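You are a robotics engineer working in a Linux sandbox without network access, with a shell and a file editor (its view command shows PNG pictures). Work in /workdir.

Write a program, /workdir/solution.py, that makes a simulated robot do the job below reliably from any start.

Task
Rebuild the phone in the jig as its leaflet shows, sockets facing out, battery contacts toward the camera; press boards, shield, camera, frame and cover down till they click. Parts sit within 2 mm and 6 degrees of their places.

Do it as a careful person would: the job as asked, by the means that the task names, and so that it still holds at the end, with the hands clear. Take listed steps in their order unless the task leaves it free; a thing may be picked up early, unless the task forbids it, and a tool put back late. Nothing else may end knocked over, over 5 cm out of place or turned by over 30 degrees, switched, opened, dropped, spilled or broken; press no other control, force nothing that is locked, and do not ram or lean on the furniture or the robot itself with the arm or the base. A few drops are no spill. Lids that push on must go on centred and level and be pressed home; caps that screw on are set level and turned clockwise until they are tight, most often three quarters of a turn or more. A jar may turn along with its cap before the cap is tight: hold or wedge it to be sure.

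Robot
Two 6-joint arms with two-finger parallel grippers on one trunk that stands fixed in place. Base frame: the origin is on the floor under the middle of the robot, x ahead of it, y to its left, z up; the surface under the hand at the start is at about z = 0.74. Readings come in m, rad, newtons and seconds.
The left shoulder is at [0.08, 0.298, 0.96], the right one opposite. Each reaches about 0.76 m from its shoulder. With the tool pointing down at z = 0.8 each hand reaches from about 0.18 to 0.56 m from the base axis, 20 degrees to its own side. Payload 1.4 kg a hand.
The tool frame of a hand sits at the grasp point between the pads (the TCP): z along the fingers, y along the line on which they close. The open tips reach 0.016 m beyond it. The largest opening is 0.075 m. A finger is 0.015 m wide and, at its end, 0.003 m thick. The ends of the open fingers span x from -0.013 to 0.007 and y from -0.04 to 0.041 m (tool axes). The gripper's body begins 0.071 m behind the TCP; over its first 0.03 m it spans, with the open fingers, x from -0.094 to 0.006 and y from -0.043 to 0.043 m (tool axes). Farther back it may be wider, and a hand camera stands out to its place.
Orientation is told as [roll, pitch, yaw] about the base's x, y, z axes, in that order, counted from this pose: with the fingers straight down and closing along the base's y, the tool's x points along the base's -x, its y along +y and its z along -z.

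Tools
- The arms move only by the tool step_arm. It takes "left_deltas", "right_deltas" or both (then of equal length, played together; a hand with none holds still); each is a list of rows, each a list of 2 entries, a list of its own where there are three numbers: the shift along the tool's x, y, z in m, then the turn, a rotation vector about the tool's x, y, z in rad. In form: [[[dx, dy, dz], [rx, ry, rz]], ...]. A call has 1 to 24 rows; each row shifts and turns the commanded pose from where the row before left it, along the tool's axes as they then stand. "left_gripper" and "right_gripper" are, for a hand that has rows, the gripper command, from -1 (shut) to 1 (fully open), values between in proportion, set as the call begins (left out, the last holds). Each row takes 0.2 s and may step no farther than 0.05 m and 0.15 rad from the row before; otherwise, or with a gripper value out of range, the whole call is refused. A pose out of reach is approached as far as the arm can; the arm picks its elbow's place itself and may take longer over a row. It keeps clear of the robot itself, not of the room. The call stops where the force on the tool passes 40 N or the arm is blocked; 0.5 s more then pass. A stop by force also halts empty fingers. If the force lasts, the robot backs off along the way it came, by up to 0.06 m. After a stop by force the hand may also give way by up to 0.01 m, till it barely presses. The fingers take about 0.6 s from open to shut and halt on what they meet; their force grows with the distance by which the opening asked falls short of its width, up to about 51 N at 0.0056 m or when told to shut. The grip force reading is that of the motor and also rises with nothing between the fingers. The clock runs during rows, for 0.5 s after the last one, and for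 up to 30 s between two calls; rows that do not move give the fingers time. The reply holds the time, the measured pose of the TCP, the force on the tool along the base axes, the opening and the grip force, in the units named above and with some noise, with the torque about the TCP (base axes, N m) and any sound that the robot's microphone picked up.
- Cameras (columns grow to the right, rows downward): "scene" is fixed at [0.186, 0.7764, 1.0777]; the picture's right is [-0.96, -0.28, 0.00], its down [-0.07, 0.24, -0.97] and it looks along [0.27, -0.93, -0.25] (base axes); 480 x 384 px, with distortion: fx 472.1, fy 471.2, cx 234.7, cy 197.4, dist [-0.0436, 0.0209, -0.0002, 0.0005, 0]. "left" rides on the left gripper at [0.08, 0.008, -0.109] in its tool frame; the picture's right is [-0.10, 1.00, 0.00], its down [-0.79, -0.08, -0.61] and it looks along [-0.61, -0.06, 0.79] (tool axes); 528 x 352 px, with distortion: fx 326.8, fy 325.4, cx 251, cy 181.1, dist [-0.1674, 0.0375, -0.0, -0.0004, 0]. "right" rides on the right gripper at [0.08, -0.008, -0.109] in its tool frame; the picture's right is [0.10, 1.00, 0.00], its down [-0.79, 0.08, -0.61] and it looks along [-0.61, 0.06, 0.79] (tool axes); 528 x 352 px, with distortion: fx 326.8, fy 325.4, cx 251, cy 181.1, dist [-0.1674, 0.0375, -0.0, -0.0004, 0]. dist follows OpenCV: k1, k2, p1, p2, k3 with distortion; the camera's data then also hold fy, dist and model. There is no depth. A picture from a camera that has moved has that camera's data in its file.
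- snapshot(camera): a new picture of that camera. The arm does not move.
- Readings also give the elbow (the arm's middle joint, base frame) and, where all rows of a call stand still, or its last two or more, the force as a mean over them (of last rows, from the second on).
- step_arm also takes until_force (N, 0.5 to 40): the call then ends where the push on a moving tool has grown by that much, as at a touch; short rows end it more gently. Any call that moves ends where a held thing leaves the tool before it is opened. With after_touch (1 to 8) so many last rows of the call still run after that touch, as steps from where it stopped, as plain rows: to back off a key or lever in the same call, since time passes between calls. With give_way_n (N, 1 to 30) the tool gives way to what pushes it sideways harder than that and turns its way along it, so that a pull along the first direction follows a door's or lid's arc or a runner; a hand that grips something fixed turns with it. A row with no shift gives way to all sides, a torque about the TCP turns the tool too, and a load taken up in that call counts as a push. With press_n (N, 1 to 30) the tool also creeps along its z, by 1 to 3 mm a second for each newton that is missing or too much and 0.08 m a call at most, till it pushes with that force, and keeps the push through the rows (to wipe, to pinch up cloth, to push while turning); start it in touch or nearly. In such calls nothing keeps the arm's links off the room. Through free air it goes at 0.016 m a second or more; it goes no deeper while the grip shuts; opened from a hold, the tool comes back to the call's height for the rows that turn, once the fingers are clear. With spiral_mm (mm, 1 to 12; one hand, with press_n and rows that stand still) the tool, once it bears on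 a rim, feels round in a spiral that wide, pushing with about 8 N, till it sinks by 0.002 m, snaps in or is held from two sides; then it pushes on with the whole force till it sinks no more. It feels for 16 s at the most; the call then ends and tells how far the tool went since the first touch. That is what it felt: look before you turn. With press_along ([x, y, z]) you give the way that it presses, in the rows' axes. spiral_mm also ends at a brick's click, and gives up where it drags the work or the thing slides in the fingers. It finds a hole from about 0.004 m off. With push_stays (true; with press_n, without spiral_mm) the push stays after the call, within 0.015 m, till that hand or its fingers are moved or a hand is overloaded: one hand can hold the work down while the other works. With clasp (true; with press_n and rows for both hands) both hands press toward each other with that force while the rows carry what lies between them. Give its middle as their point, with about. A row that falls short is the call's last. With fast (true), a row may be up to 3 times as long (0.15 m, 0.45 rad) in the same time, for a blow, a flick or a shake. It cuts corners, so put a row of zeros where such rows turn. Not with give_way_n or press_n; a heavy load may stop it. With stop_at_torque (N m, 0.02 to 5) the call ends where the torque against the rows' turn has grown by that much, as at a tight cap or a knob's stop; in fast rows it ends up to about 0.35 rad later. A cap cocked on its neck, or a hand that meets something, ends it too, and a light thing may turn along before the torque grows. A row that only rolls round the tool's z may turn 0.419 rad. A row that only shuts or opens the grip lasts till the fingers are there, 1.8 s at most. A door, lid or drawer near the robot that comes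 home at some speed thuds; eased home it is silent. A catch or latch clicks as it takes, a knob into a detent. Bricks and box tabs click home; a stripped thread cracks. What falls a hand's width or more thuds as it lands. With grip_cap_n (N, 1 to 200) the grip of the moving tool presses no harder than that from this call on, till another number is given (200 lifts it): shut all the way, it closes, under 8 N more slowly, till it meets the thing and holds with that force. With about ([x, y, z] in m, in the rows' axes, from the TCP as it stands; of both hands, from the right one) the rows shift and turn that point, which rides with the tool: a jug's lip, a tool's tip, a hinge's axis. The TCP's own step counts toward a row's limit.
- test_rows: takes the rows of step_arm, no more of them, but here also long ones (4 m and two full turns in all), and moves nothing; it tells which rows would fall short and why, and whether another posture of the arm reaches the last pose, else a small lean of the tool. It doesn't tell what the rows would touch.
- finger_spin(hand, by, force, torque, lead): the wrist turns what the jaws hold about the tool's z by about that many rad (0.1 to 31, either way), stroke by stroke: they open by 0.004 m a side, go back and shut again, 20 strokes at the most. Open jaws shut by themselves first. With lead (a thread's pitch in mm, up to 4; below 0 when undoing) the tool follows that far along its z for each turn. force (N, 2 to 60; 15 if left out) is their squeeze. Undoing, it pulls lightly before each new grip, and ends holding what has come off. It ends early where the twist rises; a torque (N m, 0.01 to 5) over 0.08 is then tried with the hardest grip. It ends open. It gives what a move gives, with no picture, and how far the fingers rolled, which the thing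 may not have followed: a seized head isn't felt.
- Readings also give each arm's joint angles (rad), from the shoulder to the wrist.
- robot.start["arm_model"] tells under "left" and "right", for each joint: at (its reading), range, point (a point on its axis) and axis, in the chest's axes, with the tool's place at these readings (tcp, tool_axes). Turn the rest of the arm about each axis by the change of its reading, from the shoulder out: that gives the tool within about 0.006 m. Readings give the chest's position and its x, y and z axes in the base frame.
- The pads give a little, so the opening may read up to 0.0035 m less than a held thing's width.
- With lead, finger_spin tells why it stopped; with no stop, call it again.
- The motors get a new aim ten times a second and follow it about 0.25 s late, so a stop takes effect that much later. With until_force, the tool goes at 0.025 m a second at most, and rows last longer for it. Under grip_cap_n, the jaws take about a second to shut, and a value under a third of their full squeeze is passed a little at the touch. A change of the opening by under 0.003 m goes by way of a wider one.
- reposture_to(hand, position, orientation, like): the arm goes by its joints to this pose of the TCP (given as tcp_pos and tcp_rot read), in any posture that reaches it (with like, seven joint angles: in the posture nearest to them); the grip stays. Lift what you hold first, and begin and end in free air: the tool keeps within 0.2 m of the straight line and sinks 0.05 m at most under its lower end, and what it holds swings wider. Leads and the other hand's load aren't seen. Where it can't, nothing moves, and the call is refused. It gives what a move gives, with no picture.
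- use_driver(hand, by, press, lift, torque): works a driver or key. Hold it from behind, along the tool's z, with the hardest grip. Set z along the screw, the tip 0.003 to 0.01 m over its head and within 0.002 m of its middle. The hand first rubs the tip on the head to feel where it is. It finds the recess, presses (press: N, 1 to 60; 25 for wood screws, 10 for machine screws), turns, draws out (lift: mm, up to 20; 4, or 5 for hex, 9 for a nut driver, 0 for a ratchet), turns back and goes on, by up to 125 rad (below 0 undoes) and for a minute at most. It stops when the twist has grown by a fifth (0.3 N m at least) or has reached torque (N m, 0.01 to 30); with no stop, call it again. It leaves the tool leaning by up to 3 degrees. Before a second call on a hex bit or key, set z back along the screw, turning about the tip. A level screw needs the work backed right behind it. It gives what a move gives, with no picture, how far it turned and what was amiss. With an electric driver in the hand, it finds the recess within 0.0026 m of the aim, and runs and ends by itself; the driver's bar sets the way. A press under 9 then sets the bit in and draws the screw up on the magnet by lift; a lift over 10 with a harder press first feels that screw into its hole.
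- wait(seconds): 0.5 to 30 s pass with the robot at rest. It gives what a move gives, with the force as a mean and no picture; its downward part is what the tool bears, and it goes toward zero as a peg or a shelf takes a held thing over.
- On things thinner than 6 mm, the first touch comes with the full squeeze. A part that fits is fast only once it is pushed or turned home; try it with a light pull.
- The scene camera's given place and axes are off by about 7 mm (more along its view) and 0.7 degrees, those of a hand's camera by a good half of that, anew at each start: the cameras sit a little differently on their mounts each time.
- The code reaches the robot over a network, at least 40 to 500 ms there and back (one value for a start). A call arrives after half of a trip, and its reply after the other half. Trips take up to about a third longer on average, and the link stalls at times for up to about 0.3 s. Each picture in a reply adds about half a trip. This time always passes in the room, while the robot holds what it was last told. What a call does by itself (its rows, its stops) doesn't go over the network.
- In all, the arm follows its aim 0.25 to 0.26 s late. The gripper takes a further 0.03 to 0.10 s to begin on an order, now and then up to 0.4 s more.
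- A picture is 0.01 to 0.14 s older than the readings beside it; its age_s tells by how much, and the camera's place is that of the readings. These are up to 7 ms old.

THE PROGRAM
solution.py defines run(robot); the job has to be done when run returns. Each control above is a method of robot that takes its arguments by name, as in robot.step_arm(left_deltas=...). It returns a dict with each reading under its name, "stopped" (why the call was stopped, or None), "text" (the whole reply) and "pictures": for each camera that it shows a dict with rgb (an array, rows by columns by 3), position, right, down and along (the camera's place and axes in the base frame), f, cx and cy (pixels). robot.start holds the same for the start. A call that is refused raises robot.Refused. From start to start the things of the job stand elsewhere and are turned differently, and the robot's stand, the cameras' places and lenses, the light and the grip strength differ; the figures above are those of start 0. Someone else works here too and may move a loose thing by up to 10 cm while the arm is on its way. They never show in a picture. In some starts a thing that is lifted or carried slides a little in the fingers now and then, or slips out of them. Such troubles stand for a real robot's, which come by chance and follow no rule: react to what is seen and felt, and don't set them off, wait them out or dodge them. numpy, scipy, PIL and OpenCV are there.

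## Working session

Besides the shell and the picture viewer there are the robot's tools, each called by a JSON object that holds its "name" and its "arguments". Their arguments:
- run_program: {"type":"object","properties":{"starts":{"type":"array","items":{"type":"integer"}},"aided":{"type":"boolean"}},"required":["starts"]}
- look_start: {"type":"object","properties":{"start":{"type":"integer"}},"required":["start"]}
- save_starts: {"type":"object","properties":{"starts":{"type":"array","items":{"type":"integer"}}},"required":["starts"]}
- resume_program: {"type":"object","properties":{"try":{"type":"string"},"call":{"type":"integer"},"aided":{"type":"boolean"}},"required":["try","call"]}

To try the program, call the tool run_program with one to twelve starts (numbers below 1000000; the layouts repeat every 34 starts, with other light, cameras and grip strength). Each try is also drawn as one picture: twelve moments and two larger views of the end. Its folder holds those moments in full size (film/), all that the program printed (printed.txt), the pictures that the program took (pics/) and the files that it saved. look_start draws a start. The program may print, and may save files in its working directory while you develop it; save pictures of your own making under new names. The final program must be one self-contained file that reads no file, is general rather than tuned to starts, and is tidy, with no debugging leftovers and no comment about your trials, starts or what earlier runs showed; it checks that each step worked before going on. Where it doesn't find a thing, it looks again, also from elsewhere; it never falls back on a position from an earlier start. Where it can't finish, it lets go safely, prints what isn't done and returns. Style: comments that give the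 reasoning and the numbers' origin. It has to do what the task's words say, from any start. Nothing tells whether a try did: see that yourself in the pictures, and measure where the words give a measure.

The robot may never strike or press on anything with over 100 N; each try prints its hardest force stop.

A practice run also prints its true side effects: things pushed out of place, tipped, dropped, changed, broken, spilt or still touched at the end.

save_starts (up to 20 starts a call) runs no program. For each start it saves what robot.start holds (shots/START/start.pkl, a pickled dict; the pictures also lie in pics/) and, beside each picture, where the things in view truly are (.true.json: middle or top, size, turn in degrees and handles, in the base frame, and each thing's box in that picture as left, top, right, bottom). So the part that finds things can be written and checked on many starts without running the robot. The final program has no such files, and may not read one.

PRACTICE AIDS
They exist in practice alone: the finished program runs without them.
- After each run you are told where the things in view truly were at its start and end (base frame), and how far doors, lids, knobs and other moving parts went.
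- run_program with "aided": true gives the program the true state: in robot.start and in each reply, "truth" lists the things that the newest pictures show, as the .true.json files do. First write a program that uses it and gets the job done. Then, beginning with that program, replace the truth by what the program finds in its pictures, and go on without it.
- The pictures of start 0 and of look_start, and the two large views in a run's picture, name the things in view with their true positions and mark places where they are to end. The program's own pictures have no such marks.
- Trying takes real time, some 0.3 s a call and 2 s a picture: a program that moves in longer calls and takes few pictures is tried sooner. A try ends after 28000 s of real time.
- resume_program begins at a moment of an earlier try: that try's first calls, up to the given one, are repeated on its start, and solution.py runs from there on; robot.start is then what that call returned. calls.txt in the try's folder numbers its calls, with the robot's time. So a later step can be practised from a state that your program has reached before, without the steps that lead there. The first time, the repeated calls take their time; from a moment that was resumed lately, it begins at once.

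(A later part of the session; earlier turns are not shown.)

```bash
cd /workdir; wc -l src/*; cat src/a_geometry.py src/b_shapes.py
```

```text
   83 src/a_geometry.py
  211 src/b_shapes.py
  324 src/c_vision.py
  283 src/d_arm.py
  310 src/e_bench.py
  559 src/f_job.py
 1770 total
import copy
import itertools
import re

import cv2
import numpy as np
from scipy.linalg import block_diag
from scipy.ndimage import gaussian_filter1d
from scipy.spatial import ConvexHull
from scipy.spatial.transform import Rotation


# ---------------------------------------------------------------------------------------------
# Poses are 4 x 4 matrices in mm. A twist is a small shift (mm) followed by a turn (rad), and a
# spread is the covariance of such a twist.

DEGREES = np.repeat([1, 180 / np.pi], 3)        # shows a twist in mm and degrees


def turn(vector):
    return cv2.Rodrigues(np.array(vector, float))[0]


def pose(position=(0, 0, 0), axes=None, yaw=0.0):
    matrix = np.eye(4)
    matrix[:3, :3] = turn([0, 0, np.radians(yaw)]) if axes is None else axes
    matrix[:3, 3] = position
    return matrix


def inverse(matrix):
    return np.linalg.inv(matrix)


def apply(matrix, points):
    return np.asarray(points, float) @ matrix[:3, :3].T + matrix[:3, 3]


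def from_twist(twist):
    return pose(twist[:3], turn(twist[3:]))


def to_twist(matrix):
    return np.r_[matrix[:3, 3], Rotation.from_matrix(matrix[:3, :3]).as_rotvec()]


def twist_between(start, end):
    """The shift and the turn from one pose to another, both along the room's axes."""
    return to_twist(pose(end[:3, 3] - start[:3, 3], end[:3, :3] @ start[:3, :3].T))


def moved(start, twist):
    return pose(start[:3, 3] + twist[:3], turn(twist[3:]) @ start[:3, :3])


def raised(start, height):
    return pose([0, 0, height]) @ start


def adjoint(matrix):
    """Carries a twist from the axes of a pose into those that the pose is given in."""
    axes = matrix[:3, :3]
    return np.block([[axes, np.cross(matrix[:3, 3], axes, axisb=0, axisc=0)], [np.zeros((3, 3)), axes]])


def spread(shift, degrees):
    """A spread from standard deviations along and about the three axes."""
    return np.diag(np.r_[np.broadcast_to(shift, 3), np.radians(np.broadcast_to(degrees, 3))] ** 2)


def root(covariance):
    values, vectors = np.linalg.eigh(covariance)
    return vectors * np.sqrt(np.maximum(values, 0))


def yaw_of(matrix):
    return np.degrees(np.arctan2(matrix[1, 0], matrix[0, 0]))


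def lean_of(matrix):
    return np.degrees(np.arccos(np.clip(matrix[2, 2], -1, 1)))


# ---------------------------------------------------------------------------------------------
# Shapes. Each thing is a few convex solids. Its origin is the middle of its underside, and its
# y runs toward the camera end of the phone. Sizes (mm) and colours (RGB) are measured from
# pictures of the hand cameras, to about 0.2 mm. A fourth colour entry of 1 marks a shiny face.

class Solid:
    """A convex body, from rings of corners that are listed upward: the planes that bound it, its edges and its colours."""

    def __init__(self, rings, top, side=None):
        rings = np.asarray(rings, float)
        self.corners, self.count, self.level = rings.reshape(-1, 3), rings.shape[1], rings[-1, 0, 2]
        planes = ConvexHull(self.corners).equations
        self.planes = planes[np.unique(planes.round(4), axis=0, return_index=True)[1]]
        self.edges = np.concatenate([*np.stack([rings, np.roll(rings, -1, 1)], 2)[::-1], *np.stack([rings[:-1], rings[1:]], 2)])
        self.top = np.r_[top, 0][:4].astype(float)
        self.side = self.top * [0.7, 0.7, 0.7, 1] if side is None else np.r_[side, 0][:4].astype(float)
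        if self.level - rings[0, 0, 2] < 0.1:
            self.edges = self.edges[:self.count]

    def placed(self, at):
        twin = copy.copy(self)
        twin.corners, twin.edges, twin.planes = apply(at, self.corners), apply(at, self.edges), self.planes @ inverse(at)
        twin.level = self.level + at[2, 3]
        return twin


def span(half_x, half_y, x=0.0, y=0.0):
    return x - half_x, x + half_x, y - half_y, y + half_y


def outline(limits, radius, steps):
    """The corners of a rectangle (left, right, near, far), themselves rounded in so many steps."""
    left, right, near, far = limits
    radius = min(radius, (right - left) / 2 - 0.01, (far - near) / 2 - 0.01)
    centres = [(right - radius, far - radius), (left + radius, far - radius),
               (left + radius, near + radius), (right - radius, near + radius)]
    angles = np.linspace(0, np.pi / 2, steps + 1)
    return np.array([(x + radius * np.cos(angle), y + radius * np.sin(angle))
                     for quarter, (x, y) in enumerate(centres) for angle in angles + quarter * np.pi / 2])


def ring(corners, height):
    return np.c_[corners, np.full(len(corners), height)]


def prism(corners, low, high, top, side=None):
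    return Solid([ring(corners, low), ring(corners, max(high, low + 0.004))], top, side)


def block(limits, low, high, top, side=None, radius=0.0):
    return prism(outline(limits, radius, 0 if radius == 0 else 2 if radius < 2 else 4), low, high, top, side)


def disc(radius, low, high, top, side=None, x=0.0, y=0.0):
    return block(span(radius, radius, x, y), low, high, top, side, radius)


def patch(limits, height, colour, radius=0.0):
    """Print on a face."""
    return block(limits, height, height, colour, colour, radius)


def wall(limits, radius, profile, top, side):
    """A wall inside a rounded rectangle. Its profile lists, from the foot up, a height and how far inside its two faces are."""
    def inset(width):
        return outline(np.add(limits, [width, -width, width, -width]), max(0, radius - width), 3 * (radius > 0))

    return [Solid([ring([*inset(outer)[[i - 1, i]], *inset(inner)[[i, i - 1]]], height) for height, outer, inner in profile], top, side)
            for i in range(len(inset(0)))]


MAT_COLOUR = (108, 138, 115)
SILVER, SILVER_SIDE = (134, 132, 118, 1), (66, 70, 62, 1)
CHIP, DARK = (42, 43, 42), (22, 22, 21)
PINK, PINK_SIDE = (205, 140, 144), (115, 76, 75)
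BOTH = (-1, 1)


def jig_shape():
    blue, steel, steel_side = (50, 68, 92), (120, 122, 115, 1), (75, 84, 84)
    solids = [block(span(41.8, 79.8), -24, -16.9, blue, (32, 50, 70), 5.5), block(span(22, 48), -16.9, 0, blue, blue)]
    solids += [disc(3, -15.35, -15.35, (130, 132, 130), x=36.1 * i, y=74.1 * j) for i in BOTH for j in BOTH]
    for j in BOTH:
        solids += [block(span(32.1, 7.05, y=54.95 * j), -16.9, 0.7, (62, 63, 59), steel_side),
                   block(span(32.1, 1.65, y=60.35 * j), 0.7, 1.35, steel, steel_side)]
        solids += [block(span(1.65, 5.4, 30.45 * i, 53.3 * j), 0.7, 1.35, steel, steel_side) for i in BOTH]
    return solids


def chassis_shape():
    gold, bed, rib, rib_side = (160, 128, 70), (62, 62, 52), (43, 43, 39), (26, 26, 23)
    pockets = [(span(6, 8.65, -17.5, 46.5), 0), (span(7.5, 7.5, 0, 46.2), 0), (span(7.1, 7.1, 17.2, 46.85), 7.1),
               (span(13.5, 7.85, -10.4, -48.05), 0), (span(10, 7.85, 14.05, -48.05), 0), (span(21, 24.05, -4.45, -15.6), 0)]
    bevelled = [(3.1, 0, 0.85), (3.6, 0, 0.85), (4.9, 0, 0.1)]
    return [block(span(27.4, 57.5), 0, 3.1, (39, 38, 35), rib_side, 6.6),
            *wall(span(27.4, 57.5), 6.6, [(3.1, 0, 1.3), (4.2, 0, 1.3), (5.1, 0.9, 1.3)], rib, rib_side),
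            *(piece for limits, radius in pockets for piece in wall(limits, radius, bevelled, rib, rib_side)),
            block((-24.7, 24.7, 10.9, 35.6), 3.1, 5, bed, DARK), block((18.6, 24.7, -19.1, 10.9), 3.1, 5, bed, DARK),
            patch(span(20.15, 23.2, -4.45, -15.6), 3.11, (135, 137, 135)),
            patch(span(15.6, 12.6, -4.4, -15.1), 3.14, (160, 162, 160), 1.5),
            patch(span(1.9, 1.05, -17.5, 46.5), 3.14, gold), patch(span(2.45, 1.05, 0, 46.2), 3.14, gold),
            patch(span(4.9, 1.05, -10.4, -48.05), 3.14, gold), patch(span(3.5, 1.05, 14.05, -48.05), 3.14, gold)]


def white_board_shape():
    posts = [(2.8, 4.35, -56, -14), (3.3, 3.3, 40, -14), (5.8, 3.85, 22, -60), (6.35, 4.1, 34, 56),
             (3.85, 3.8, -8, -14), (8.4, 3.8, -42, -60), (16.9, 7.1, -46, 54.4), (1.85, 5.9, -24.55, 29.2)]
    return [block(span(84.55, 84.55), 0, 5.6, (165, 165, 162), (100, 104, 95), 5.6),
            *(block(span(*post), 5.6, 13.5, PINK, PINK_SIDE) for post in posts)]


def grey_board_shape():
    return [block(span(84.65, 99.8), 0, 5.6, (105, 108, 112, 1), (70, 72, 75, 1), 5.6),
            block(span(15, 12.1, 0, -76), 5.6, 13.5, PINK, PINK_SIDE)]


def logic_shape():
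    teal, teal_side, fence = (42, 78, 72), (34, 60, 54), (150, 150, 140, 1)
    return [block((-24.55, 24.55, 2.05, 27.1), 0, 0.75, teal, teal_side), block((18.45, 24.55, -27.1, 2.05), 0, 0.75, teal, teal_side),
            block(span(8, 7.1, 13, 14.85), 0.75, 3.1, SILVER, SILVER_SIDE),
            block(span(8.2, 6, -11.1, 14.85), 0.75, 2.4, fence, fence), patch(span(7.8, 5.6, -11.1, 14.85), 2.4, (38, 42, 42))]


def shield_shape():
    return [block(span(10.25, 8.3), 0, 2.65, (155, 155, 138, 1), SILVER_SIDE),
            *(patch(span(0.4, 0.4, 3.5 * i, -4.3), 2.65, CHIP) for i in range(-2, 3))]


def buzzer_shape():
    return [disc(5.35, 0, 4.45, (140, 112, 60, 1), (80, 65, 31, 1)), disc(3.65, 4.45, 4.45, CHIP, CHIP)]


def earphone_shape():
    return [block(span(4.4, 6.9), 0, 4.7, (50, 82, 126), (34, 51, 75)), patch(span(3.45, 1.65, -0.45, -3.3), 4.7, (125, 105, 60, 1))]


def camera_shape():
    return [block(span(5.9, 5.9), 0, 5.15, SILVER, SILVER_SIDE), disc(4.35, 5.15, 7.1, (45, 45, 45), (28, 28, 28)),
            disc(2.35, 7.1, 7.1, (50, 58, 68))]


def speaker_shape():
    return [block(span(8.35, 6.05), 0, 4.65, (40, 41, 37), (33, 33, 29)),
            patch(span(7.35, 5.1), 4.67, (130, 130, 120, 1), 2.6), patch(span(5.55, 3.35), 4.7, (55, 57, 58), 1.9)]


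def port_shape():
    return [block(span(12.05, 6.3), 0, 0.95, (44, 96, 47), (40, 76, 40)),
            block(span(4.4, 3.55, 0.5, -3.15), 0.95, 3.95, SILVER, SILVER_SIDE),
            block(span(4.4, 2.85, 0.4, 3.3), 0.95, 3.8, CHIP, DARK), block(span(1.8, 1.8, -8.6), 0.95, 2.35, (120, 100, 50))]


def frame_shape():
    white = (165, 171, 162)         # top and sides alike: the steps between them show in few lights
    left, right, near, far = -25.3, 16.15, -39.3, 8.25      # the battery's window
    deck = outline(span(27.6, 57.75), 6.7, 3)
    pieces = [np.vstack([deck[deck[:, 1] > 0], [(-27.6, far), (27.6, far)]]),
              np.vstack([deck[deck[:, 1] < 0], [(27.6, near), (-27.6, near)]]),
              outline((-27.6, left, near, far), 0, 0), outline((right, 27.6, near, far), 0, 0)]
    screws = [(-21.5, 49.55), (-21.5, 13.9), (21.4, 29.75), (21.4, 13.9), (20.35, -42.5), (-0.05, -53.35)]
    return [*wall(span(29.7, 59.8), 8.85, [(0, 0, 1.6), (3.45, 0, 1.6)], white, white),
            *wall(span(27.6, 57.75), 6.7, [(3.45, 0, 1.2), (6.75, 0, 1.2)], white, white),
            *(prism(piece, 6.75, 7.7, white, white) for piece in pieces),
            patch(span(6.6, 6, 0, 46.1), 7.7, (70, 55, 58, 1)),
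            *(patch(span(0.95, 0.95, x, y), 7.7, (65, 68, 62)) for x, y in screws)]


def battery_shape():
    yellow = (125, 128, 40)
    return [block(span(19.7, 22.8), 0, 6.05, (42, 42, 38), (30, 33, 30), 0.85),
            patch((-18.75, 18.75, -22.3, -17.3), 6.05, yellow), patch((-11.6, 11.6, -2.1, 6.1), 6.05, yellow),
            patch((-17.15, -5.9, 19, 22.7), 6.05, (135, 110, 60))]      # the contacts, at the end of +y


def cover_shape():
    red = (140, 45, 45)
    return [block(span(29.25, 59.35), 0, 4.85, red, red, 8.55),
            patch(span(5.35, 5.35, 0.05, 46.4), 4.85, (40, 36, 36, 1), 4), disc(1.9, 4.85, 4.85, (190, 185, 165), x=11.15, y=46.5)]


def fingers_shape(gap):
    """Both fingers along the tool's axes; their side toward the camera is flat, at x = 6.5."""
    grey = (52, 54, 53)
    # For each cross section: z, x of the back, how far the inner face recedes, thickness.
    sections = [(16, -5.8, 0, 2.8), (-10.6, -28, 0.6, 6.9), (-45, -61.8, 3.5, 18.4), (-80, -90, 3.5, 23)]
    solids = []
    for side in BOTH:
        rings = [[(back, side * (gap / 2 + inner), z), (6.5, side * (gap / 2 + inner), z),
                  (6.5, side * (gap / 2 + inner + thick), z), (back, side * (gap / 2 + inner + 1), z)]
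                 for z, back, inner, thick in sections]
        tip, shank, base = (Solid([upper, lower], grey, grey) for lower, upper in zip(rings, rings[1:]))
        shank.edges, base.edges = shank.edges[8:], base.edges[:0]       # the base only hides things
        solids += [tip, shank, base]
    return solids


class Thing:
    """A shape, its pose and the spread of that. The pose of what a hand carries is in its camera's axes."""

    def __init__(self, name, solids):
        self.name = name
        self.pose, self.spread, self.carried = None, np.zeros((6, 6)), False
        self.reshape(solids)

    def reshape(self, solids):
        self.solids = solids
        self.edges = np.concatenate([solid.edges for solid in solids])
        self.corners = np.concatenate([solid.corners for solid in solids])
        self.height = self.corners[:, 2].max()
```

```bash
cd /workdir; cat src/c_vision.py
```

```text
# ---------------------------------------------------------------------------------------------
# Seeing. The readings are off by more than the parts may be, so every pose that matters comes
# from laying the shapes' edges over those of a picture.

class Picture:
    """A picture, addressed in the pixels of an ideal pinhole camera centred on its axis."""

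    def __init__(self, data):
        self.rgb = np.asarray(data["rgb"], np.float32)
        self.f = data["f"]
        self.scale = np.array([data["f"], data.get("fy", data["f"])])
        self.centre = np.array([data["cx"], data["cy"]])
        self.dist = data.get("dist", np.zeros(5))
        axes = np.array([data["right"], data["down"], data["along"]]).T
        self.pose = pose(1000 * np.array(data["position"]), Rotation.from_matrix(axes).as_matrix())

    def halved(self):
        small = copy.copy(self)
        small.rgb, small.f, small.scale, small.centre = cv2.pyrDown(self.rgb), self.f / 2, self.scale / 2, self.centre / 2
        return small

    def project(self, points):
        return self.f * points[..., :2] / np.maximum(points[..., 2:], 1.0)

    def pixels(self, uv):
        k1, k2, p1, p2, k3 = self.dist
        x, y = uv[..., 0] / self.f, uv[..., 1] / self.f
        r2 = np.minimum(x * x + y * y, 2.0)         # the lens's polynomial folds back far outside the picture
        radial = 1 + r2 * (k1 + r2 * (k2 + r2 * k3))
        bent = np.stack([x * radial + 2 * p1 * x * y + p2 * (r2 + 2 * x * x),
                         y * radial + 2 * p2 * x * y + p1 * (r2 + 2 * y * y)], -1)
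        return bent * self.scale + self.centre

    def inside(self, uv, margin=2):
        xy = self.pixels(uv)
        return ((xy >= margin) & (xy <= np.array(self.rgb.shape[1::-1]) - 1 - margin)).all(-1)

    def sample(self, uv):
        xy = self.pixels(uv).astype(np.float32)
        return cv2.remap(self.rgb, xy, None, cv2.INTER_CUBIC, borderMode=cv2.BORDER_REPLICATE)


def cast(rays, placed):
    """Depth, colour and owner of what each ray (x / z, y / z) meets first, of (thing, pose in the camera)."""
    shape = rays.shape[:-1]
    u, v = np.ascontiguousarray(rays.reshape(-1, 2).T)
    rays = np.array([u, v, np.ones(len(u))])
    depth, owner = np.full(len(u), 1e6), np.full(len(u), -1)
    colour = np.tile(np.r_[MAT_COLOUR, 0.0], (len(u), 1))
    for index, (thing, at) in enumerate(placed):
        for solid in thing.solids:
            corners = apply(at, solid.corners)
            box = corners[:, :2] / np.maximum(corners[:, 2:], 1.0)
            low, high = box.min(0), box.max(0)
            near = np.flatnonzero((u >= low[0]) & (u <= high[0]) & (v >= low[1]) & (v <= high[1]))
            normals = solid.planes[:, :3] @ at[:3, :3].T
            outside = solid.planes[:, 3] - normals @ at[:3, 3]
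            front = outside > 0
            if not len(near) or not front.any():
                continue
            # In terms of 1 / depth, a ray enters at the least value of the faces turned to the camera.
            nearness = (normals / -outside[:, None]) @ rays[:, near]
            face, enter = nearness[front].argmin(0), nearness[front].min(0)
            hit = (enter > nearness[~front].max(0)) & (enter * depth[near] > 1)
            depth[near[hit]], owner[near[hit]] = 1 / enter[hit], index
            upward = solid.planes[front, 2][face[hit]] > 0.4
            colour[near[hit]] = np.where(upward[:, None], solid.top, solid.side)
    return depth.reshape(shape), colour.reshape(shape + (4,)), owner.reshape(shape)


class Edges:
    """Points on the visible edges of the first few placed things, and where the picture has each."""

    SPACING = 3.5       # px between the points of an edge
    STEP = 0.5          # px between the samples of a profile across it
    HALF = 6            # samples to either side that make up a profile; the lens blurs by about 1 px

    def __init__(self, picture, placed, count, reach):
        rows = np.vstack([self.strew(picture, *placed[index], index) for index in range(count)])
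        rows = rows[picture.inside(picture.project(rows[:, :3]), 4)]
        uv, normal = picture.project(rows[:, :3]), rows[:, [4, 3]] * [1, -1]
        depth, colour, _ = cast(self.across(uv, normal, np.array([-0.05, 0.05])) / picture.f, placed)
        seen = (depth.min(1) > rows[:, 2] - 0.3) & (np.abs(colour[:, 0] - colour[:, 1]).max(1) > 12)
        self.points, self.uv, self.normal = rows[seen, :3], uv[seen], normal[seen]
        self.weight, self.owner = rows[seen, 5], rows[seen, 6].astype(int)
        self.place = self.worth = np.zeros((0, 3))
        if seen.any():
            self.find(picture, placed, reach, colour[seen, :, 3].max(1) > 0)

    def strew(self, picture, thing, at, index):
        """Rows of: point in the camera, direction in the picture, weight, index."""
        ends = apply(at, thing.edges)
        ends = ends[ends[:, :, 2].min(1) > 10]
        line = np.diff(picture.project(ends), axis=1)[:, 0]
        length = np.linalg.norm(line, axis=1)
        count = np.where(length < 0.8, 0, np.maximum(1, np.round(length / self.SPACING))).astype(int)
        which = np.repeat(np.arange(len(ends)), count)
        share = (np.arange(len(which)) - np.repeat(np.cumsum(count) - count, count) + 0.5) / count[which]
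        start, end = ends[which, 0], ends[which, 1]
        along = share * start[:, 2] / (share * start[:, 2] + (1 - share) * end[:, 2])
        return np.c_[start + along[:, None] * (end - start), line[which] / length[which, None],
                     np.minimum(1, length[which] / count[which] / self.SPACING), np.full(len(which), index)]

    @staticmethod
    def across(uv, normal, offsets):
        return uv[:, None] + offsets[:, None] * normal[:, None]

    def find(self, picture, placed, reach, shiny):
        """Sets the three best places of each point along its normal (px), and their worth (0 to 1)."""
        step, half, extra = self.STEP, self.HALF, round(reach / self.STEP)
        offsets = np.arange(-half, half + 1) * step
        window = np.exp(-0.5 * (offsets / 2.0) ** 2)

        # The change of colour to be expected across the edge, neighbouring edges included.
        near = self.across(self.uv, self.normal, (np.arange(-half - 1, half + 1) + 0.5) * step)
        expected = np.diff(cast(near / picture.f, placed)[1][..., :3], axis=1)
        expected = gaussian_filter1d(expected, 0.9 / step, axis=1, mode="constant")
        size = np.sqrt((expected ** 2).sum(2) @ window)[:, None] + 1e-3

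        # The change found in the picture, averaged along the edge against the grain.
        far = self.across(self.uv, self.normal, (np.arange(-half - extra - 1, half + extra + 1) + 0.5) * step)
        along = (self.normal[:, ::-1] * [-1, 1])[:, None]
        found = sum(picture.sample(far + side * along) for side in (-1.2, 0, 1.2)) / 3
        found = gaussian_filter1d(np.diff(found, axis=1), 0.5 / step, axis=1)
        found = np.lib.stride_tricks.sliding_window_view(found, len(window), axis=1)
        response = np.einsum("nsck,nkc->ns", found, window[:, None] * expected) / size
        energy = np.sqrt(np.einsum("nsck,nsck,k->ns", found, found, window))
        gain = response / size

        # A shiny face may mirror anything, so a plain step of any colour counts as its edge too.
        bump = np.exp(-0.5 * (offsets / 0.9) ** 2)
        plain = np.linalg.norm(found[shiny] @ (bump * window / np.sqrt(window @ bump ** 2)), axis=2)
        odd = plain.max(1) > 1.4 * response[shiny].max(1)
        odd_rows = np.flatnonzero(shiny)[odd]
        response[odd_rows], gain[shiny] = plain[odd], 1
        self.weight[odd_rows] *= 0.5

        # A peak is worth more the more alike the profiles are, in form and, within what light does, in size.
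        before, middle, after = response[:, :-2], response[:, 1:-1], response[:, 2:]
        likeness, gain = middle / (energy[:, 1:-1] + 1), gain[:, 1:-1]
        worth = (np.clip((likeness - 0.45) / 0.35, 0, 1) * np.clip((gain - 0.15) / 0.35, 0, 1)
                 * np.clip(4 / np.maximum(gain, 1e-3) - 0.5, 0.3, 1) * np.clip(middle / 10, 0, 1))
        worth *= (middle > before) & (middle >= after)
        place = step * (np.arange(1 - extra, extra) + 0.5 * (after - before) / np.maximum(2 * middle - after - before, 1e-6))
        best = np.argsort(-worth, axis=1)[:, :3]
        self.worth = np.take_along_axis(worth, best, 1) * self.weight[:, None]
        self.place = np.where(self.worth > 0, np.take_along_axis(place, best, 1), 0)

    def slopes(self, picture, frame):
        """How far each point moves along its normal (px) for a twist of that frame."""
        depth = self.points[:, 2:]
        pull = picture.f * np.c_[self.normal / depth, -(self.normal * self.points[:, :2]).sum(1, keepdims=True) / depth ** 2]
        pull = pull @ frame[:3, :3]
        return np.c_[pull, np.cross(apply(inverse(frame), self.points), pull)]


def agreement(place, worth, shift, scale):
    """For points shifted so: the weight and the place of the peak that suits each best."""
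    weights = worth / (1 + ((place - shift[:, None]) / scale) ** 2) ** 2
    best = weights.argmax(1), np.arange(len(place))
    return weights[best[::-1]], place[best[::-1]]


def refine(slopes, place, worth, centre, start, scales):
    """A robust fit of unknowns that are expected at centre, give or take 1. Gives them, their score, their precision."""
    unknowns = start
    for scale in scales:
        weights, places = agreement(place, worth, slopes @ unknowns, scale)
        weighted = slopes.T * (weights / scale ** 2)
        precision = weighted @ slopes + np.eye(len(start))
        unknowns = np.linalg.solve(precision, weighted @ places + centre)
    score = agreement(place, worth, slopes @ unknowns, 1.5 * scales[-1])[0].sum() - 0.5 * np.sum((unknowns - centre) ** 2)
    return unknowns, score, precision


def explore(slopes, place, worth, centre):
    """The same where wrong edges may lie nearer than the right ones: refines the best of many random guesses."""
    guesses = centre + np.random.default_rng(0).standard_normal((1200, len(centre))) * np.linspace(0.3, 1.5, 1200)[:, None]
    some = slice(None, None, 1 + len(place) // 250)
    misses = place[some] - (guesses @ slopes[some].T)[..., None]
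    scores = (worth[some] / (1 + misses ** 2 / 6) ** 2).max(2).sum(1) - 0.5 * ((guesses - centre) ** 2).sum(1)
    starts = [np.zeros(len(centre)), *guesses[np.argsort(-scores)[:10]]]
    return max((refine(slopes, place, worth, centre, start, (3, 2.2, 1.6, 1.2, 1, 0.8)) for start in starts), key=lambda fit: fit[1])[0]


class View:
    """The poses of a camera and of the traced things that explain a picture best. Other things only hide these."""

    def __init__(self, picture, camera, pivot, camera_spread, traced, others=(), guess=None):
        self.picture, self.traced, self.others = picture, list(traced), list(others)
        self.first_camera, self.pivot = camera, pose(pivot)
        self.first_poses = [thing.pose for thing in traced]
        # Six unknowns for the camera (about the pivot) and for each thing, in units of their spreads.
        self.roots = [root(camera_spread)] + [root(thing.spread) for thing in traced]
        self.unknowns = np.zeros((len(self.roots), 6)) if guess is None else guess
        self.update()
        for level, reach in ((picture.halved(), 11), (picture, 7), (picture, 3), (picture, 2.5)):
            self.fit(level, reach)

    def update(self):
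        twists = [from_twist(factor @ unknowns) for factor, unknowns in zip(self.roots, self.unknowns)]
        self.camera = self.pivot @ twists[0] @ inverse(self.pivot) @ self.first_camera
        self.poses = [first @ twist for first, twist in zip(self.first_poses, twists[1:])]
        room = inverse(self.camera)
        poses = self.poses + [thing.pose for thing in self.others]
        self.placed = [(thing, at if thing.carried else room @ at) for thing, at in zip(self.traced + self.others, poses)]

    def fit(self, picture, reach):
        edges = Edges(picture, self.placed, len(self.traced), reach)
        standing = ~np.array([thing.carried for thing in self.traced])[edges.owner]
        blocks = [-edges.slopes(picture, inverse(self.camera) @ self.pivot) * standing[:, None]]
        blocks += [edges.slopes(picture, at) * (edges.owner == index)[:, None]
                   for index, (_, at) in enumerate(self.placed[:len(self.traced)])]
        blocks = [block_slopes @ factor for block_slopes, factor in zip(blocks, self.roots)]

        # Whatever may be more than 1 px off is first sought by itself, the camera before the things.
        steps, shift = np.zeros_like(self.unknowns), np.zeros(len(edges.place))
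        for index, slopes in enumerate(blocks if reach > 3 else []):
            rows = slopes.any(1)
            if rows.any() and np.sqrt((slopes[rows] ** 2).sum(1).mean()) > 1:
                steps[index] = explore(slopes[rows], edges.place[rows] - shift[rows, None], edges.worth[rows], -self.unknowns[index])
                shift += slopes @ steps[index]
        slopes = np.hstack(blocks)
        steps, _, precision = refine(slopes, edges.place, edges.worth, -self.unknowns.ravel(), steps.ravel(),
                                              (1.5, 1.2, 1, 0.8, 0.7, 0.7))
        self.unknowns = self.unknowns + steps.reshape(-1, 6)
        factors = block_diag(*self.roots)
        self.covariance = factors @ np.linalg.solve(precision, factors.T)
        self.found = np.bincount(edges.owner, agreement(edges.place, edges.worth, slopes @ steps, 1.0)[0], len(self.traced))
        self.sought = np.bincount(edges.owner, edges.weight, len(self.traced))
        # A third of the edges finds a peak by chance, so a fit gains nothing by bringing more of them into view.
        self.merits = np.r_[0, self.found - 0.3 * self.sought] - 0.5 * np.sum(self.unknowns ** 2, axis=1)
        self.merit = self.merits.sum()
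        self.update()

    def support(self, *things):
        """The share of those things' edges that the picture bears out."""
        which = [self.traced.index(thing) for thing in things]
        return self.found[which].sum() / (self.sought[which].sum() + 1)

    def spread_of(self, thing=None):
        first = 0 if thing is None else 6 * self.traced.index(thing) + 6
        return self.covariance[first:first + 6, first:first + 6]

    def pose_of(self, thing):
        return self.poses[self.traced.index(thing)]

    def merit_of(self, thing):
        return self.merits[1 + self.traced.index(thing)]

    def anew(self, thing, guess, guess_spread, restarts=0):
        """Fits one thing from another guess, with all else staying as it is here."""
        twins = [copy.copy(each) for each in self.traced]
        for twin, at in zip(twins, self.poses):
            twin.pose = at
        twin = twins.pop(self.traced.index(thing))
        twin.pose, twin.spread = guess, guess_spread
        return best_view(self.picture, self.camera, self.pivot[:3, 3], spread(0, 0), [twin], twins, 0.5, restarts)


def best_view(picture, camera, pivot, camera_spread, traced, others=(), good=0.6, restarts=6):
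    """Edges are sought within 22 px only, so where the first fit is poor it is begun anew elsewhere."""
    best = View(picture, camera, pivot, camera_spread, traced, others)
    random = np.random.default_rng(0)
    for _ in range(restarts):
        if best.support(*traced) > good:
            break
        guess = 1.3 * random.standard_normal(best.unknowns.shape)
        best = max(best, View(picture, camera, pivot, camera_spread, traced, others, guess), key=lambda view: view.merit)
    return best


class Plan:
    """A picture redrawn as if from above, for a level plane; in it a thing of unknown place and turn can be sought."""

    def __init__(self, picture, camera, hiding, limits, height, cell):
        self.camera, self.height, self.cell = camera, height, cell
        self.corner = np.array([limits[0], limits[2]], float)
        x, y = np.meshgrid(np.arange(limits[0], limits[1], cell), np.arange(limits[2], limits[3], cell))
        points = apply(inverse(camera), np.stack([x, y, np.full(x.shape, height)], -1))
        uv = picture.project(points)
        self.seen = picture.inside(uv) & (points[..., 2] > 30) & (cast(uv / picture.f, hiding)[2] < 0)
        self.seen = cv2.erode(self.seen.astype(np.uint8), np.ones((3, 3))) > 0
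        self.rgb = cv2.GaussianBlur(picture.sample(uv), (0, 0), 0.7)
        self.rgb[~self.seen] = np.median(self.rgb[self.seen], axis=0) if self.seen.any() else 0

    def paint(self, solids, at, slant, radius, ground):
        """The solids as this plan would show them round its middle cell, painted from the lowest up."""
        size = 2 * radius + 1
        canvas = np.tile(np.float32(ground), (2 * size, 2 * size, 1))
        for solid in sorted(solids, key=lambda solid: solid.level):
            corners = apply(at, solid.corners)
            flat = (corners[:, :2] + (corners[:, 2:] - self.height) * slant) / self.cell + radius + 0.25
            flat = np.round(16 * flat).astype(np.int32)
            cv2.fillConvexPoly(canvas, cv2.convexHull(flat), solid.side[:3].tolist(), shift=3)
            cv2.fillConvexPoly(canvas, flat[-solid.count:], solid.top[:3].tolist(), shift=3)
        return cv2.GaussianBlur(cv2.resize(canvas, (size, size), interpolation=cv2.INTER_AREA), (0, 0), 0.7)

    def matches(self, solids, foot, yaws, tile, ground=MAT_COLOUR, count=4):
        """The likeliest poses of solids that stand at that height."""
        reach = max(np.linalg.norm(solid.corners[:, :2], axis=1).max() for solid in solids)
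        radius, side = int(reach / self.cell) + 3, int(tile / self.cell)
        padded = cv2.copyMakeBorder(self.rgb, *[radius] * 4, cv2.BORDER_REPLICATE)
        found = []
        # A thing is seen at a slant that changes across the plan, so it is painted anew for each tile.
        for row, column in itertools.product(range(0, self.seen.shape[0], side), range(0, self.seen.shape[1], side)):
            seen = self.seen[row:row + side, column:column + side]
            if seen.mean() < 0.05:
                continue
            area = padded[row:row + len(seen) + 2 * radius, column:column + seen.shape[1] + 2 * radius]
            middle = self.corner + self.cell * (np.array([column, row]) + side / 2)
            slant = (middle - self.camera[:2, 3]) / (self.camera[2, 3] - self.height)
            for yaw in yaws:
                template = self.paint(solids, pose([0, 0, foot], yaw=yaw), slant, radius, ground)
                _, score, _, cell = cv2.minMaxLoc(cv2.matchTemplate(area, template, cv2.TM_CCOEFF_NORMED))
                found.append((score, pose([*(self.corner + self.cell * (np.array(cell) + [column, row])), foot], yaw=yaw)))
        kept = []
        for _, at in sorted(found, key=lambda pair: -pair[0]):
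            if len(kept) < count and all(np.linalg.norm(to_twist(inverse(other) @ at) * [1, 1, 1, 0, 0, reach]) > 0.4 * reach
                                         for other in kept):
                kept.append(at)
        return kept
```

```bash
cd /workdir; cat src/d_arm.py
```

```text
# ---------------------------------------------------------------------------------------------
# Moving. "Tool" is the TCP as it is read, "hand" is where the fingers truly are.

TABLE = 740.0
CRUISE = 825.0          # height of the TCP between places: 45 mm under the tips is left above the finished phone
DOWN = np.diag([-1.0, 1.0, -1.0])
# Between the tips' corners on the camera's side, the lowest ones when tilted. They touch 1.4 mm beyond their visible end.
TIP = np.array([6.5, 0.0, 17.4])


class Trouble(Exception):
    """A step did not work; it may work from a new look."""


def tool_axes(heading, tilt):
    """Fingers that close level and lean from straight down toward that heading (degrees)."""
    return turn([0, 0, np.radians(heading)]) @ turn([0, -np.radians(tilt), 0]) @ DOWN


def line(start, end, step=40.0):
    """Poses from start to end, within the 50 mm and 0.15 rad that a row may take."""
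    twist = twist_between(start, end)
    count = int(max(1, np.ceil(np.linalg.norm(twist[:3]) / step), np.ceil(np.linalg.norm(twist[3:]) / 0.13)))
    return [moved(start, twist * (i + 1) / count) for i in range(count)]


class Linkage:
    """An arm's joints, as robot.start tells them."""

    def __init__(self, start, side):
        model = start["arm_model"][side]
        chest = pose(1000 * np.array(start["chest position"]), np.array(start["chest axes"]).T)
        self.used = [i for i, (low, high) in enumerate(model["range"]) if high > low]
        self.rest, self.range = np.array(model["at"])[self.used], np.array(model["range"])[self.used]
        self.points = apply(chest, 1000 * np.array(model["point"])[self.used])
        axes = np.array(model["axis"])[self.used] @ chest[:3, :3].T
        self.axes = axes / np.linalg.norm(axes, axis=1, keepdims=True)
        self.tool = chest @ pose(1000 * np.array(model["tcp"]), Rotation.from_matrix(np.array(model["tool_axes"]).T).as_matrix())

    def forward(self, joints):
        """The tool's pose, and its twist for each joint's turn."""
        chain, points, axes = np.eye(4), [], []
        for point, axis, angle in zip(self.points, self.axes, joints - self.rest):
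            points.append(apply(chain, point))
            axes.append(chain[:3, :3] @ axis)
            rotation = turn(axis * angle)
            chain = chain @ pose(point - rotation @ point, rotation)
        tool = chain @ self.tool
        return tool, np.vstack([np.cross(axes, tool[:3, 3] - np.array(points)).T, np.transpose(axes)])

    def solve(self, tool, joints=None):
        """The joints that come nearest to that pose, and by how much they miss it (mm, with 200 mm to a rad)."""
        joints, weights = self.rest if joints is None else joints, np.repeat([1, 200], 3)
        for _ in range(25):
            reached, jacobian = self.forward(joints)
            miss, jacobian = weights * twist_between(reached, tool), weights[:, None] * jacobian
            if np.linalg.norm(miss) < 0.05:
                break
            step = np.linalg.solve(jacobian.T @ jacobian + 10 * np.eye(6), jacobian.T @ miss)
            joints = np.clip(joints + step / max(1, np.abs(step).max() / 0.4), *self.range.T)
        return joints, np.linalg.norm(miss)

    def reaches(self, tool):
        """With room for the command to lead the tool. With its elbow bent by under 0.6 rad the arm does not keep still."""
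        joints, miss = self.solve(tool)
        return miss < 0.3 and joints[2] > 0.6 and (np.abs(joints[:, None] - self.range) > 0.06).all()


class ReadingError:
    """The twist about the TCP that takes the camera from where it is read to where it is.

    It is a Gaussian process over the pictures so far. Its parts: offsets of the joints (the stated
    2 to 6 degrees), the camera's mount, a sag that changes smoothly with posture, a drift from
    picture to picture, the links' bending while the hand pushes (0.4 mm a newton), and the error in
    the first fix of the site that is looked at.
    """

    JOINTS, MOUNT, SITE = 0.028, spread(4, 0.4), spread((12, 12, 0.3), (0.05, 0.05, 2))
    SAG, NEAR_SAG, DRIFT, BENDING = spread(2.5, 0.4), spread(0.5, 0.1), spread(0.4, 0.06), spread(0.8, 0.2)

    def __init__(self, linkage, mount):
        self.linkage, self.mount = linkage, mount
        self.samples, self.errors, self.noises = [], [], []
        self.inverse_kernel, self.kernel = np.zeros((0, 0)), np.zeros((0, 0))

    def sample(self, joints, site, age, pushing):
        tool, jacobian = self.linkage.forward(joints)
        pivot = pose(-tool[:3, 3])
        return dict(joints=joints, time=len(self.samples) - 1 + age, fix=site.fix, pushing=pushing,
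                    arm=np.hstack([self.JOINTS * jacobian, adjoint(pivot @ tool @ self.mount) @ np.sqrt(self.MOUNT)]),
                    site=adjoint(pivot @ site.base.pose) @ np.sqrt(self.SITE))

    def covariance(self, a, b):
        apart = np.sum((a["joints"] - b["joints"]) ** 2)
        return (a["arm"] @ b["arm"].T + (a["fix"] is b["fix"]) * a["site"] @ b["site"].T
                + self.SAG * np.exp(-apart / (2 * 0.7 ** 2)) + self.NEAR_SAG * np.exp(-apart / (2 * 0.15 ** 2))
                + self.DRIFT * 0.5 ** abs(a["time"] - b["time"])
                + self.BENDING * a["pushing"] * b["pushing"] * 0.8 ** abs(a["time"] - b["time"]))

    def with_samples(self, sample):
        return np.hstack([np.zeros((6, 0))] + [self.covariance(sample, other) for other in self.samples])

    def learn(self, joints, site, error, noise, pushing=False):
        sample = self.sample(joints, site, 1, pushing)
        cross = self.with_samples(sample)
        self.kernel = np.block([[self.kernel, cross.T], [cross, self.covariance(sample, sample) + noise]])
        self.inverse_kernel = np.linalg.inv(self.kernel)
        self.samples.append(sample)
        self.errors.extend(error)

    def predict(self, joints, site, age=0, pushing=False):
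        """The error and its spread; age counts the pictures since the last one."""
        sample = self.sample(joints, site, age, pushing)
        cross = self.with_samples(sample)
        gain = cross @ self.inverse_kernel
        return gain @ np.array(self.errors), self.covariance(sample, sample) - gain @ cross.T


class Arm:
    STIFFNESS = 1000 * np.array([80, 80, 80, 12, 10, 10])       # N mm a rad, from the force read at known leads
    PLAY = 0.0055       # rad by which the first joint's motor turns before the arm follows; no weight takes that up

    def __init__(self, robot, side, sounds):
        self.robot, self.side, self.sounds = robot, side, sounds
        self.linkage = Linkage(robot.start, side)
        self.slack, self.swing = 0.0, self.linkage.rest[0]
        self.read(robot.start)
        self.command, self.held, self.eased = self.tool, None, False
        self.sag, self.load = None, np.zeros(3)         # while in touch: the command's lead before, and the push since
        picture = Picture(robot.start["pictures"][side])
        self.mount = inverse(self.tool) @ picture.pose
        self.error = ReadingError(self.linkage, self.mount)

        # The fingers' place before the camera is found from their own edges, as that of a carried thing.
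        self.fingers = Thing("fingers", fingers_shape(self.gap))
        self.fingers.pose, self.fingers.carried = inverse(self.mount) @ pose([0, 0, -2]), True
        self.fingers.spread = spread((4, 3, 5), 0.4)
        view = best_view(picture, picture.pose, self.tool[:3, 3], spread(0, 0), [self.fingers], good=0.7)
        self.fingers.pose, self.fingers.spread = view.pose_of(self.fingers), view.spread_of(self.fingers)

    def read(self, reply):
        side = self.side
        axes = Rotation.from_euler("xyz", reply[side + "_tcp_rot"]).as_matrix() @ DOWN
        tool = pose(1000 * np.array(reply[side + "_tcp_pos"]), axes)
        # The joints' own readings are rounded to 0.5 mm at the tips; the tool's is finer.
        self.joints = self.linkage.solve(tool, np.array(reply[side + "_joint angles"])[self.linkage.used])[0]
        self.slack = np.clip(self.slack + self.swing - self.joints[0], -self.PLAY / 2, self.PLAY / 2)
        self.swing = self.joints[0]
        self.tool = moved(tool, self.slack * self.linkage.forward(self.joints)[1][:, 0])
        self.gap, self.force = 1000 * reply[side + "_finger_gap"], np.array(reply[side + "_force"])
        self.listen(reply)

    def listen(self, reply):
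        for heard in re.findall("heard: (.*)", reply.get("text", "")):
            self.sounds.extend(re.findall("[a-z]+", heard))

    def picture(self):
        # Shut on nothing, the pads give way by about 1 mm each while the gap reads 0.
        self.fingers.reshape(fingers_shape(self.gap if self.gap > 0.2 else -2))
        reply = self.robot.snapshot(camera=self.side)
        self.listen(reply)
        return Picture(reply["pictures"][self.side])

    @property
    def pushing(self):
        return self.sag is not None

    def camera(self, site, age=0):
        """Where the camera truly is, and the spread of that about the TCP."""
        error, error_spread = self.error.predict(self.joints, site, age, self.pushing)
        return moved(self.tool, error) @ self.mount, error_spread

    def hand(self, site):
        return self.camera(site)[0] @ self.fingers.pose

    def tool_for(self, hand, site):
        """The reading at which the hand will truly have that pose."""
        true_tool = tool = hand @ inverse(self.mount @ self.fingers.pose)
        joints = None
        for _ in range(2):
            joints = self.linkage.solve(tool, joints)[0]
            tool = moved(true_tool, -self.error.predict(joints, site)[0])
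        return tool

    def command_turned(self, change):
        joints = self.linkage.solve(self.command, self.joints)[0]
        return self.linkage.forward(joints + change)[0] @ inverse(self.linkage.forward(joints)[0]) @ self.command

    def move(self, poses, gap=None, **options):
        """Commands those poses in turn. After a stop the command is the reading."""
        if gap is not None:
            options[self.side + "_gripper"] = float(np.clip(gap / 37.5 - 1, -1, 1))
        if gap is not None and self.eased:
            options["grip_cap_n"], self.eased = 200, False
        for first in range(0, len(poses), 24):
            rows, before = [], self.command
            for target in poses[first:first + 24]:
                twist, self.command = to_twist(inverse(self.command) @ target), target
                rows.append([(twist[:3] / 1000).tolist(), twist[3:].tolist()])
            try:
                reply = self.robot.step_arm(**{self.side + "_deltas": rows}, **options)
            except self.robot.Refused as refusal:
                self.command = before
                raise Trouble(refusal) from None
            self.read(reply)
            if reply["stopped"]:
                self.command, self.sag, self.load = self.tool, None, np.zeros(3)
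                raise Trouble(reply["stopped"])

    def grip(self, gap):
        self.move([self.command] * 2, gap)

    def ease(self, force):
        """Squeezes with no more than that (N) till the fingers are moved."""
        self.move([self.command], grip_cap_n=force)
        self.eased = True

    def travel(self, tool, gap=None):
        """Straight up to the cruising height, then by the joints to a place at or above it."""
        start = raised(self.command, max(0, CRUISE - self.command[2, 3]))
        tool = raised(tool, max(0, CRUISE - tool[2, 3]))
        first, last = self.linkage.solve(start, self.joints)[0], self.linkage.solve(tool)[0]
        poses = line(self.command, start, 15)
        count = int(np.ceil(np.abs(last - first).max() / 0.085))
        for share in np.linspace(0, 1, count + 1)[1:]:
            between = self.linkage.forward(first + share * (last - first))[0]
            poses += line(poses[-1], raised(between, max(0, CRUISE - between[2, 3])), 45)
        self.move(poses, gap)

    def shift(self, tool, step=8):
        """Moves the command by what the reading lacks of that pose, so that the sag stays allowed for."""
        self.move(line(self.command, moved(self.command, twist_between(self.tool, tool)), step))

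    def step(self, miss, frame, window):
        """Adds most of a missing twist (mm and degrees, in that frame) to the command.

        The joints stick and then jump by 1 to 3 mm at the tips, so they are turned as little as will
        do. The window tells how much each entry of the twist matters.
        """
        slopes = adjoint(inverse(frame) @ pose(self.tool[:3, 3])) @ self.linkage.forward(self.joints)[1]
        slopes *= (DEGREES / window)[:, None]
        change = np.linalg.solve(slopes.T @ slopes + np.diag(0.03 * (slopes ** 2).sum(0)), slopes.T @ (miss / window))
        self.move(line(self.command, self.command_turned(0.8 * change), 5))

    def creep(self, tool, frame, window):
        """Steps toward a reading till it is missed by less than the window, or till something is heard."""
        heard = len(self.sounds)
        for _ in range(10):
            miss = DEGREES * to_twist(inverse(frame) @ tool @ inverse(self.tool) @ frame)
            if (np.abs(miss) < window).all() or len(self.sounds) > heard:
                return
            self.step(miss, frame, np.array(window))

    def expect_touch(self):
        if not self.pushing:
            self.sag = twist_between(self.tool, self.command)

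    def bear(self, force):
        """Has the fingertips push with that much more force (N) than before the first call.

        Merely lowering the command would bend the soft wrist and let the tips slide off. So each
        joint's command leads by its share of the torque, divided by its stiffness.
        """
        self.expect_touch()
        tool, jacobian = self.linkage.forward(self.joints)
        change, self.load = force - self.load, np.array(force, float)
        torque = jacobian.T @ np.r_[change, np.cross(tool[:3, :3] @ TIP, change)]
        target = self.command_turned(torque / self.STIFFNESS)
        self.move(line(self.command, target, 6) + [target])

    def relax(self):
        """Ends a push: the command leads the reading as it did in free air."""
        target = moved(self.tool, self.sag) if self.pushing else self.command
        self.sag, self.load = None, np.zeros(3)
        self.move(line(self.command, target, 15) + [target])

    def lift(self, height):
        """Rises from among the parts. The shoulder has the most friction; it goes first, or the tips would swing out."""
        if self.pushing:
            self.relax()
        first = self.command_turned([0, -0.03, 0, 0, 0, 0])
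        self.move([first] + line(first, raised(self.command, height + 10), 10))
```

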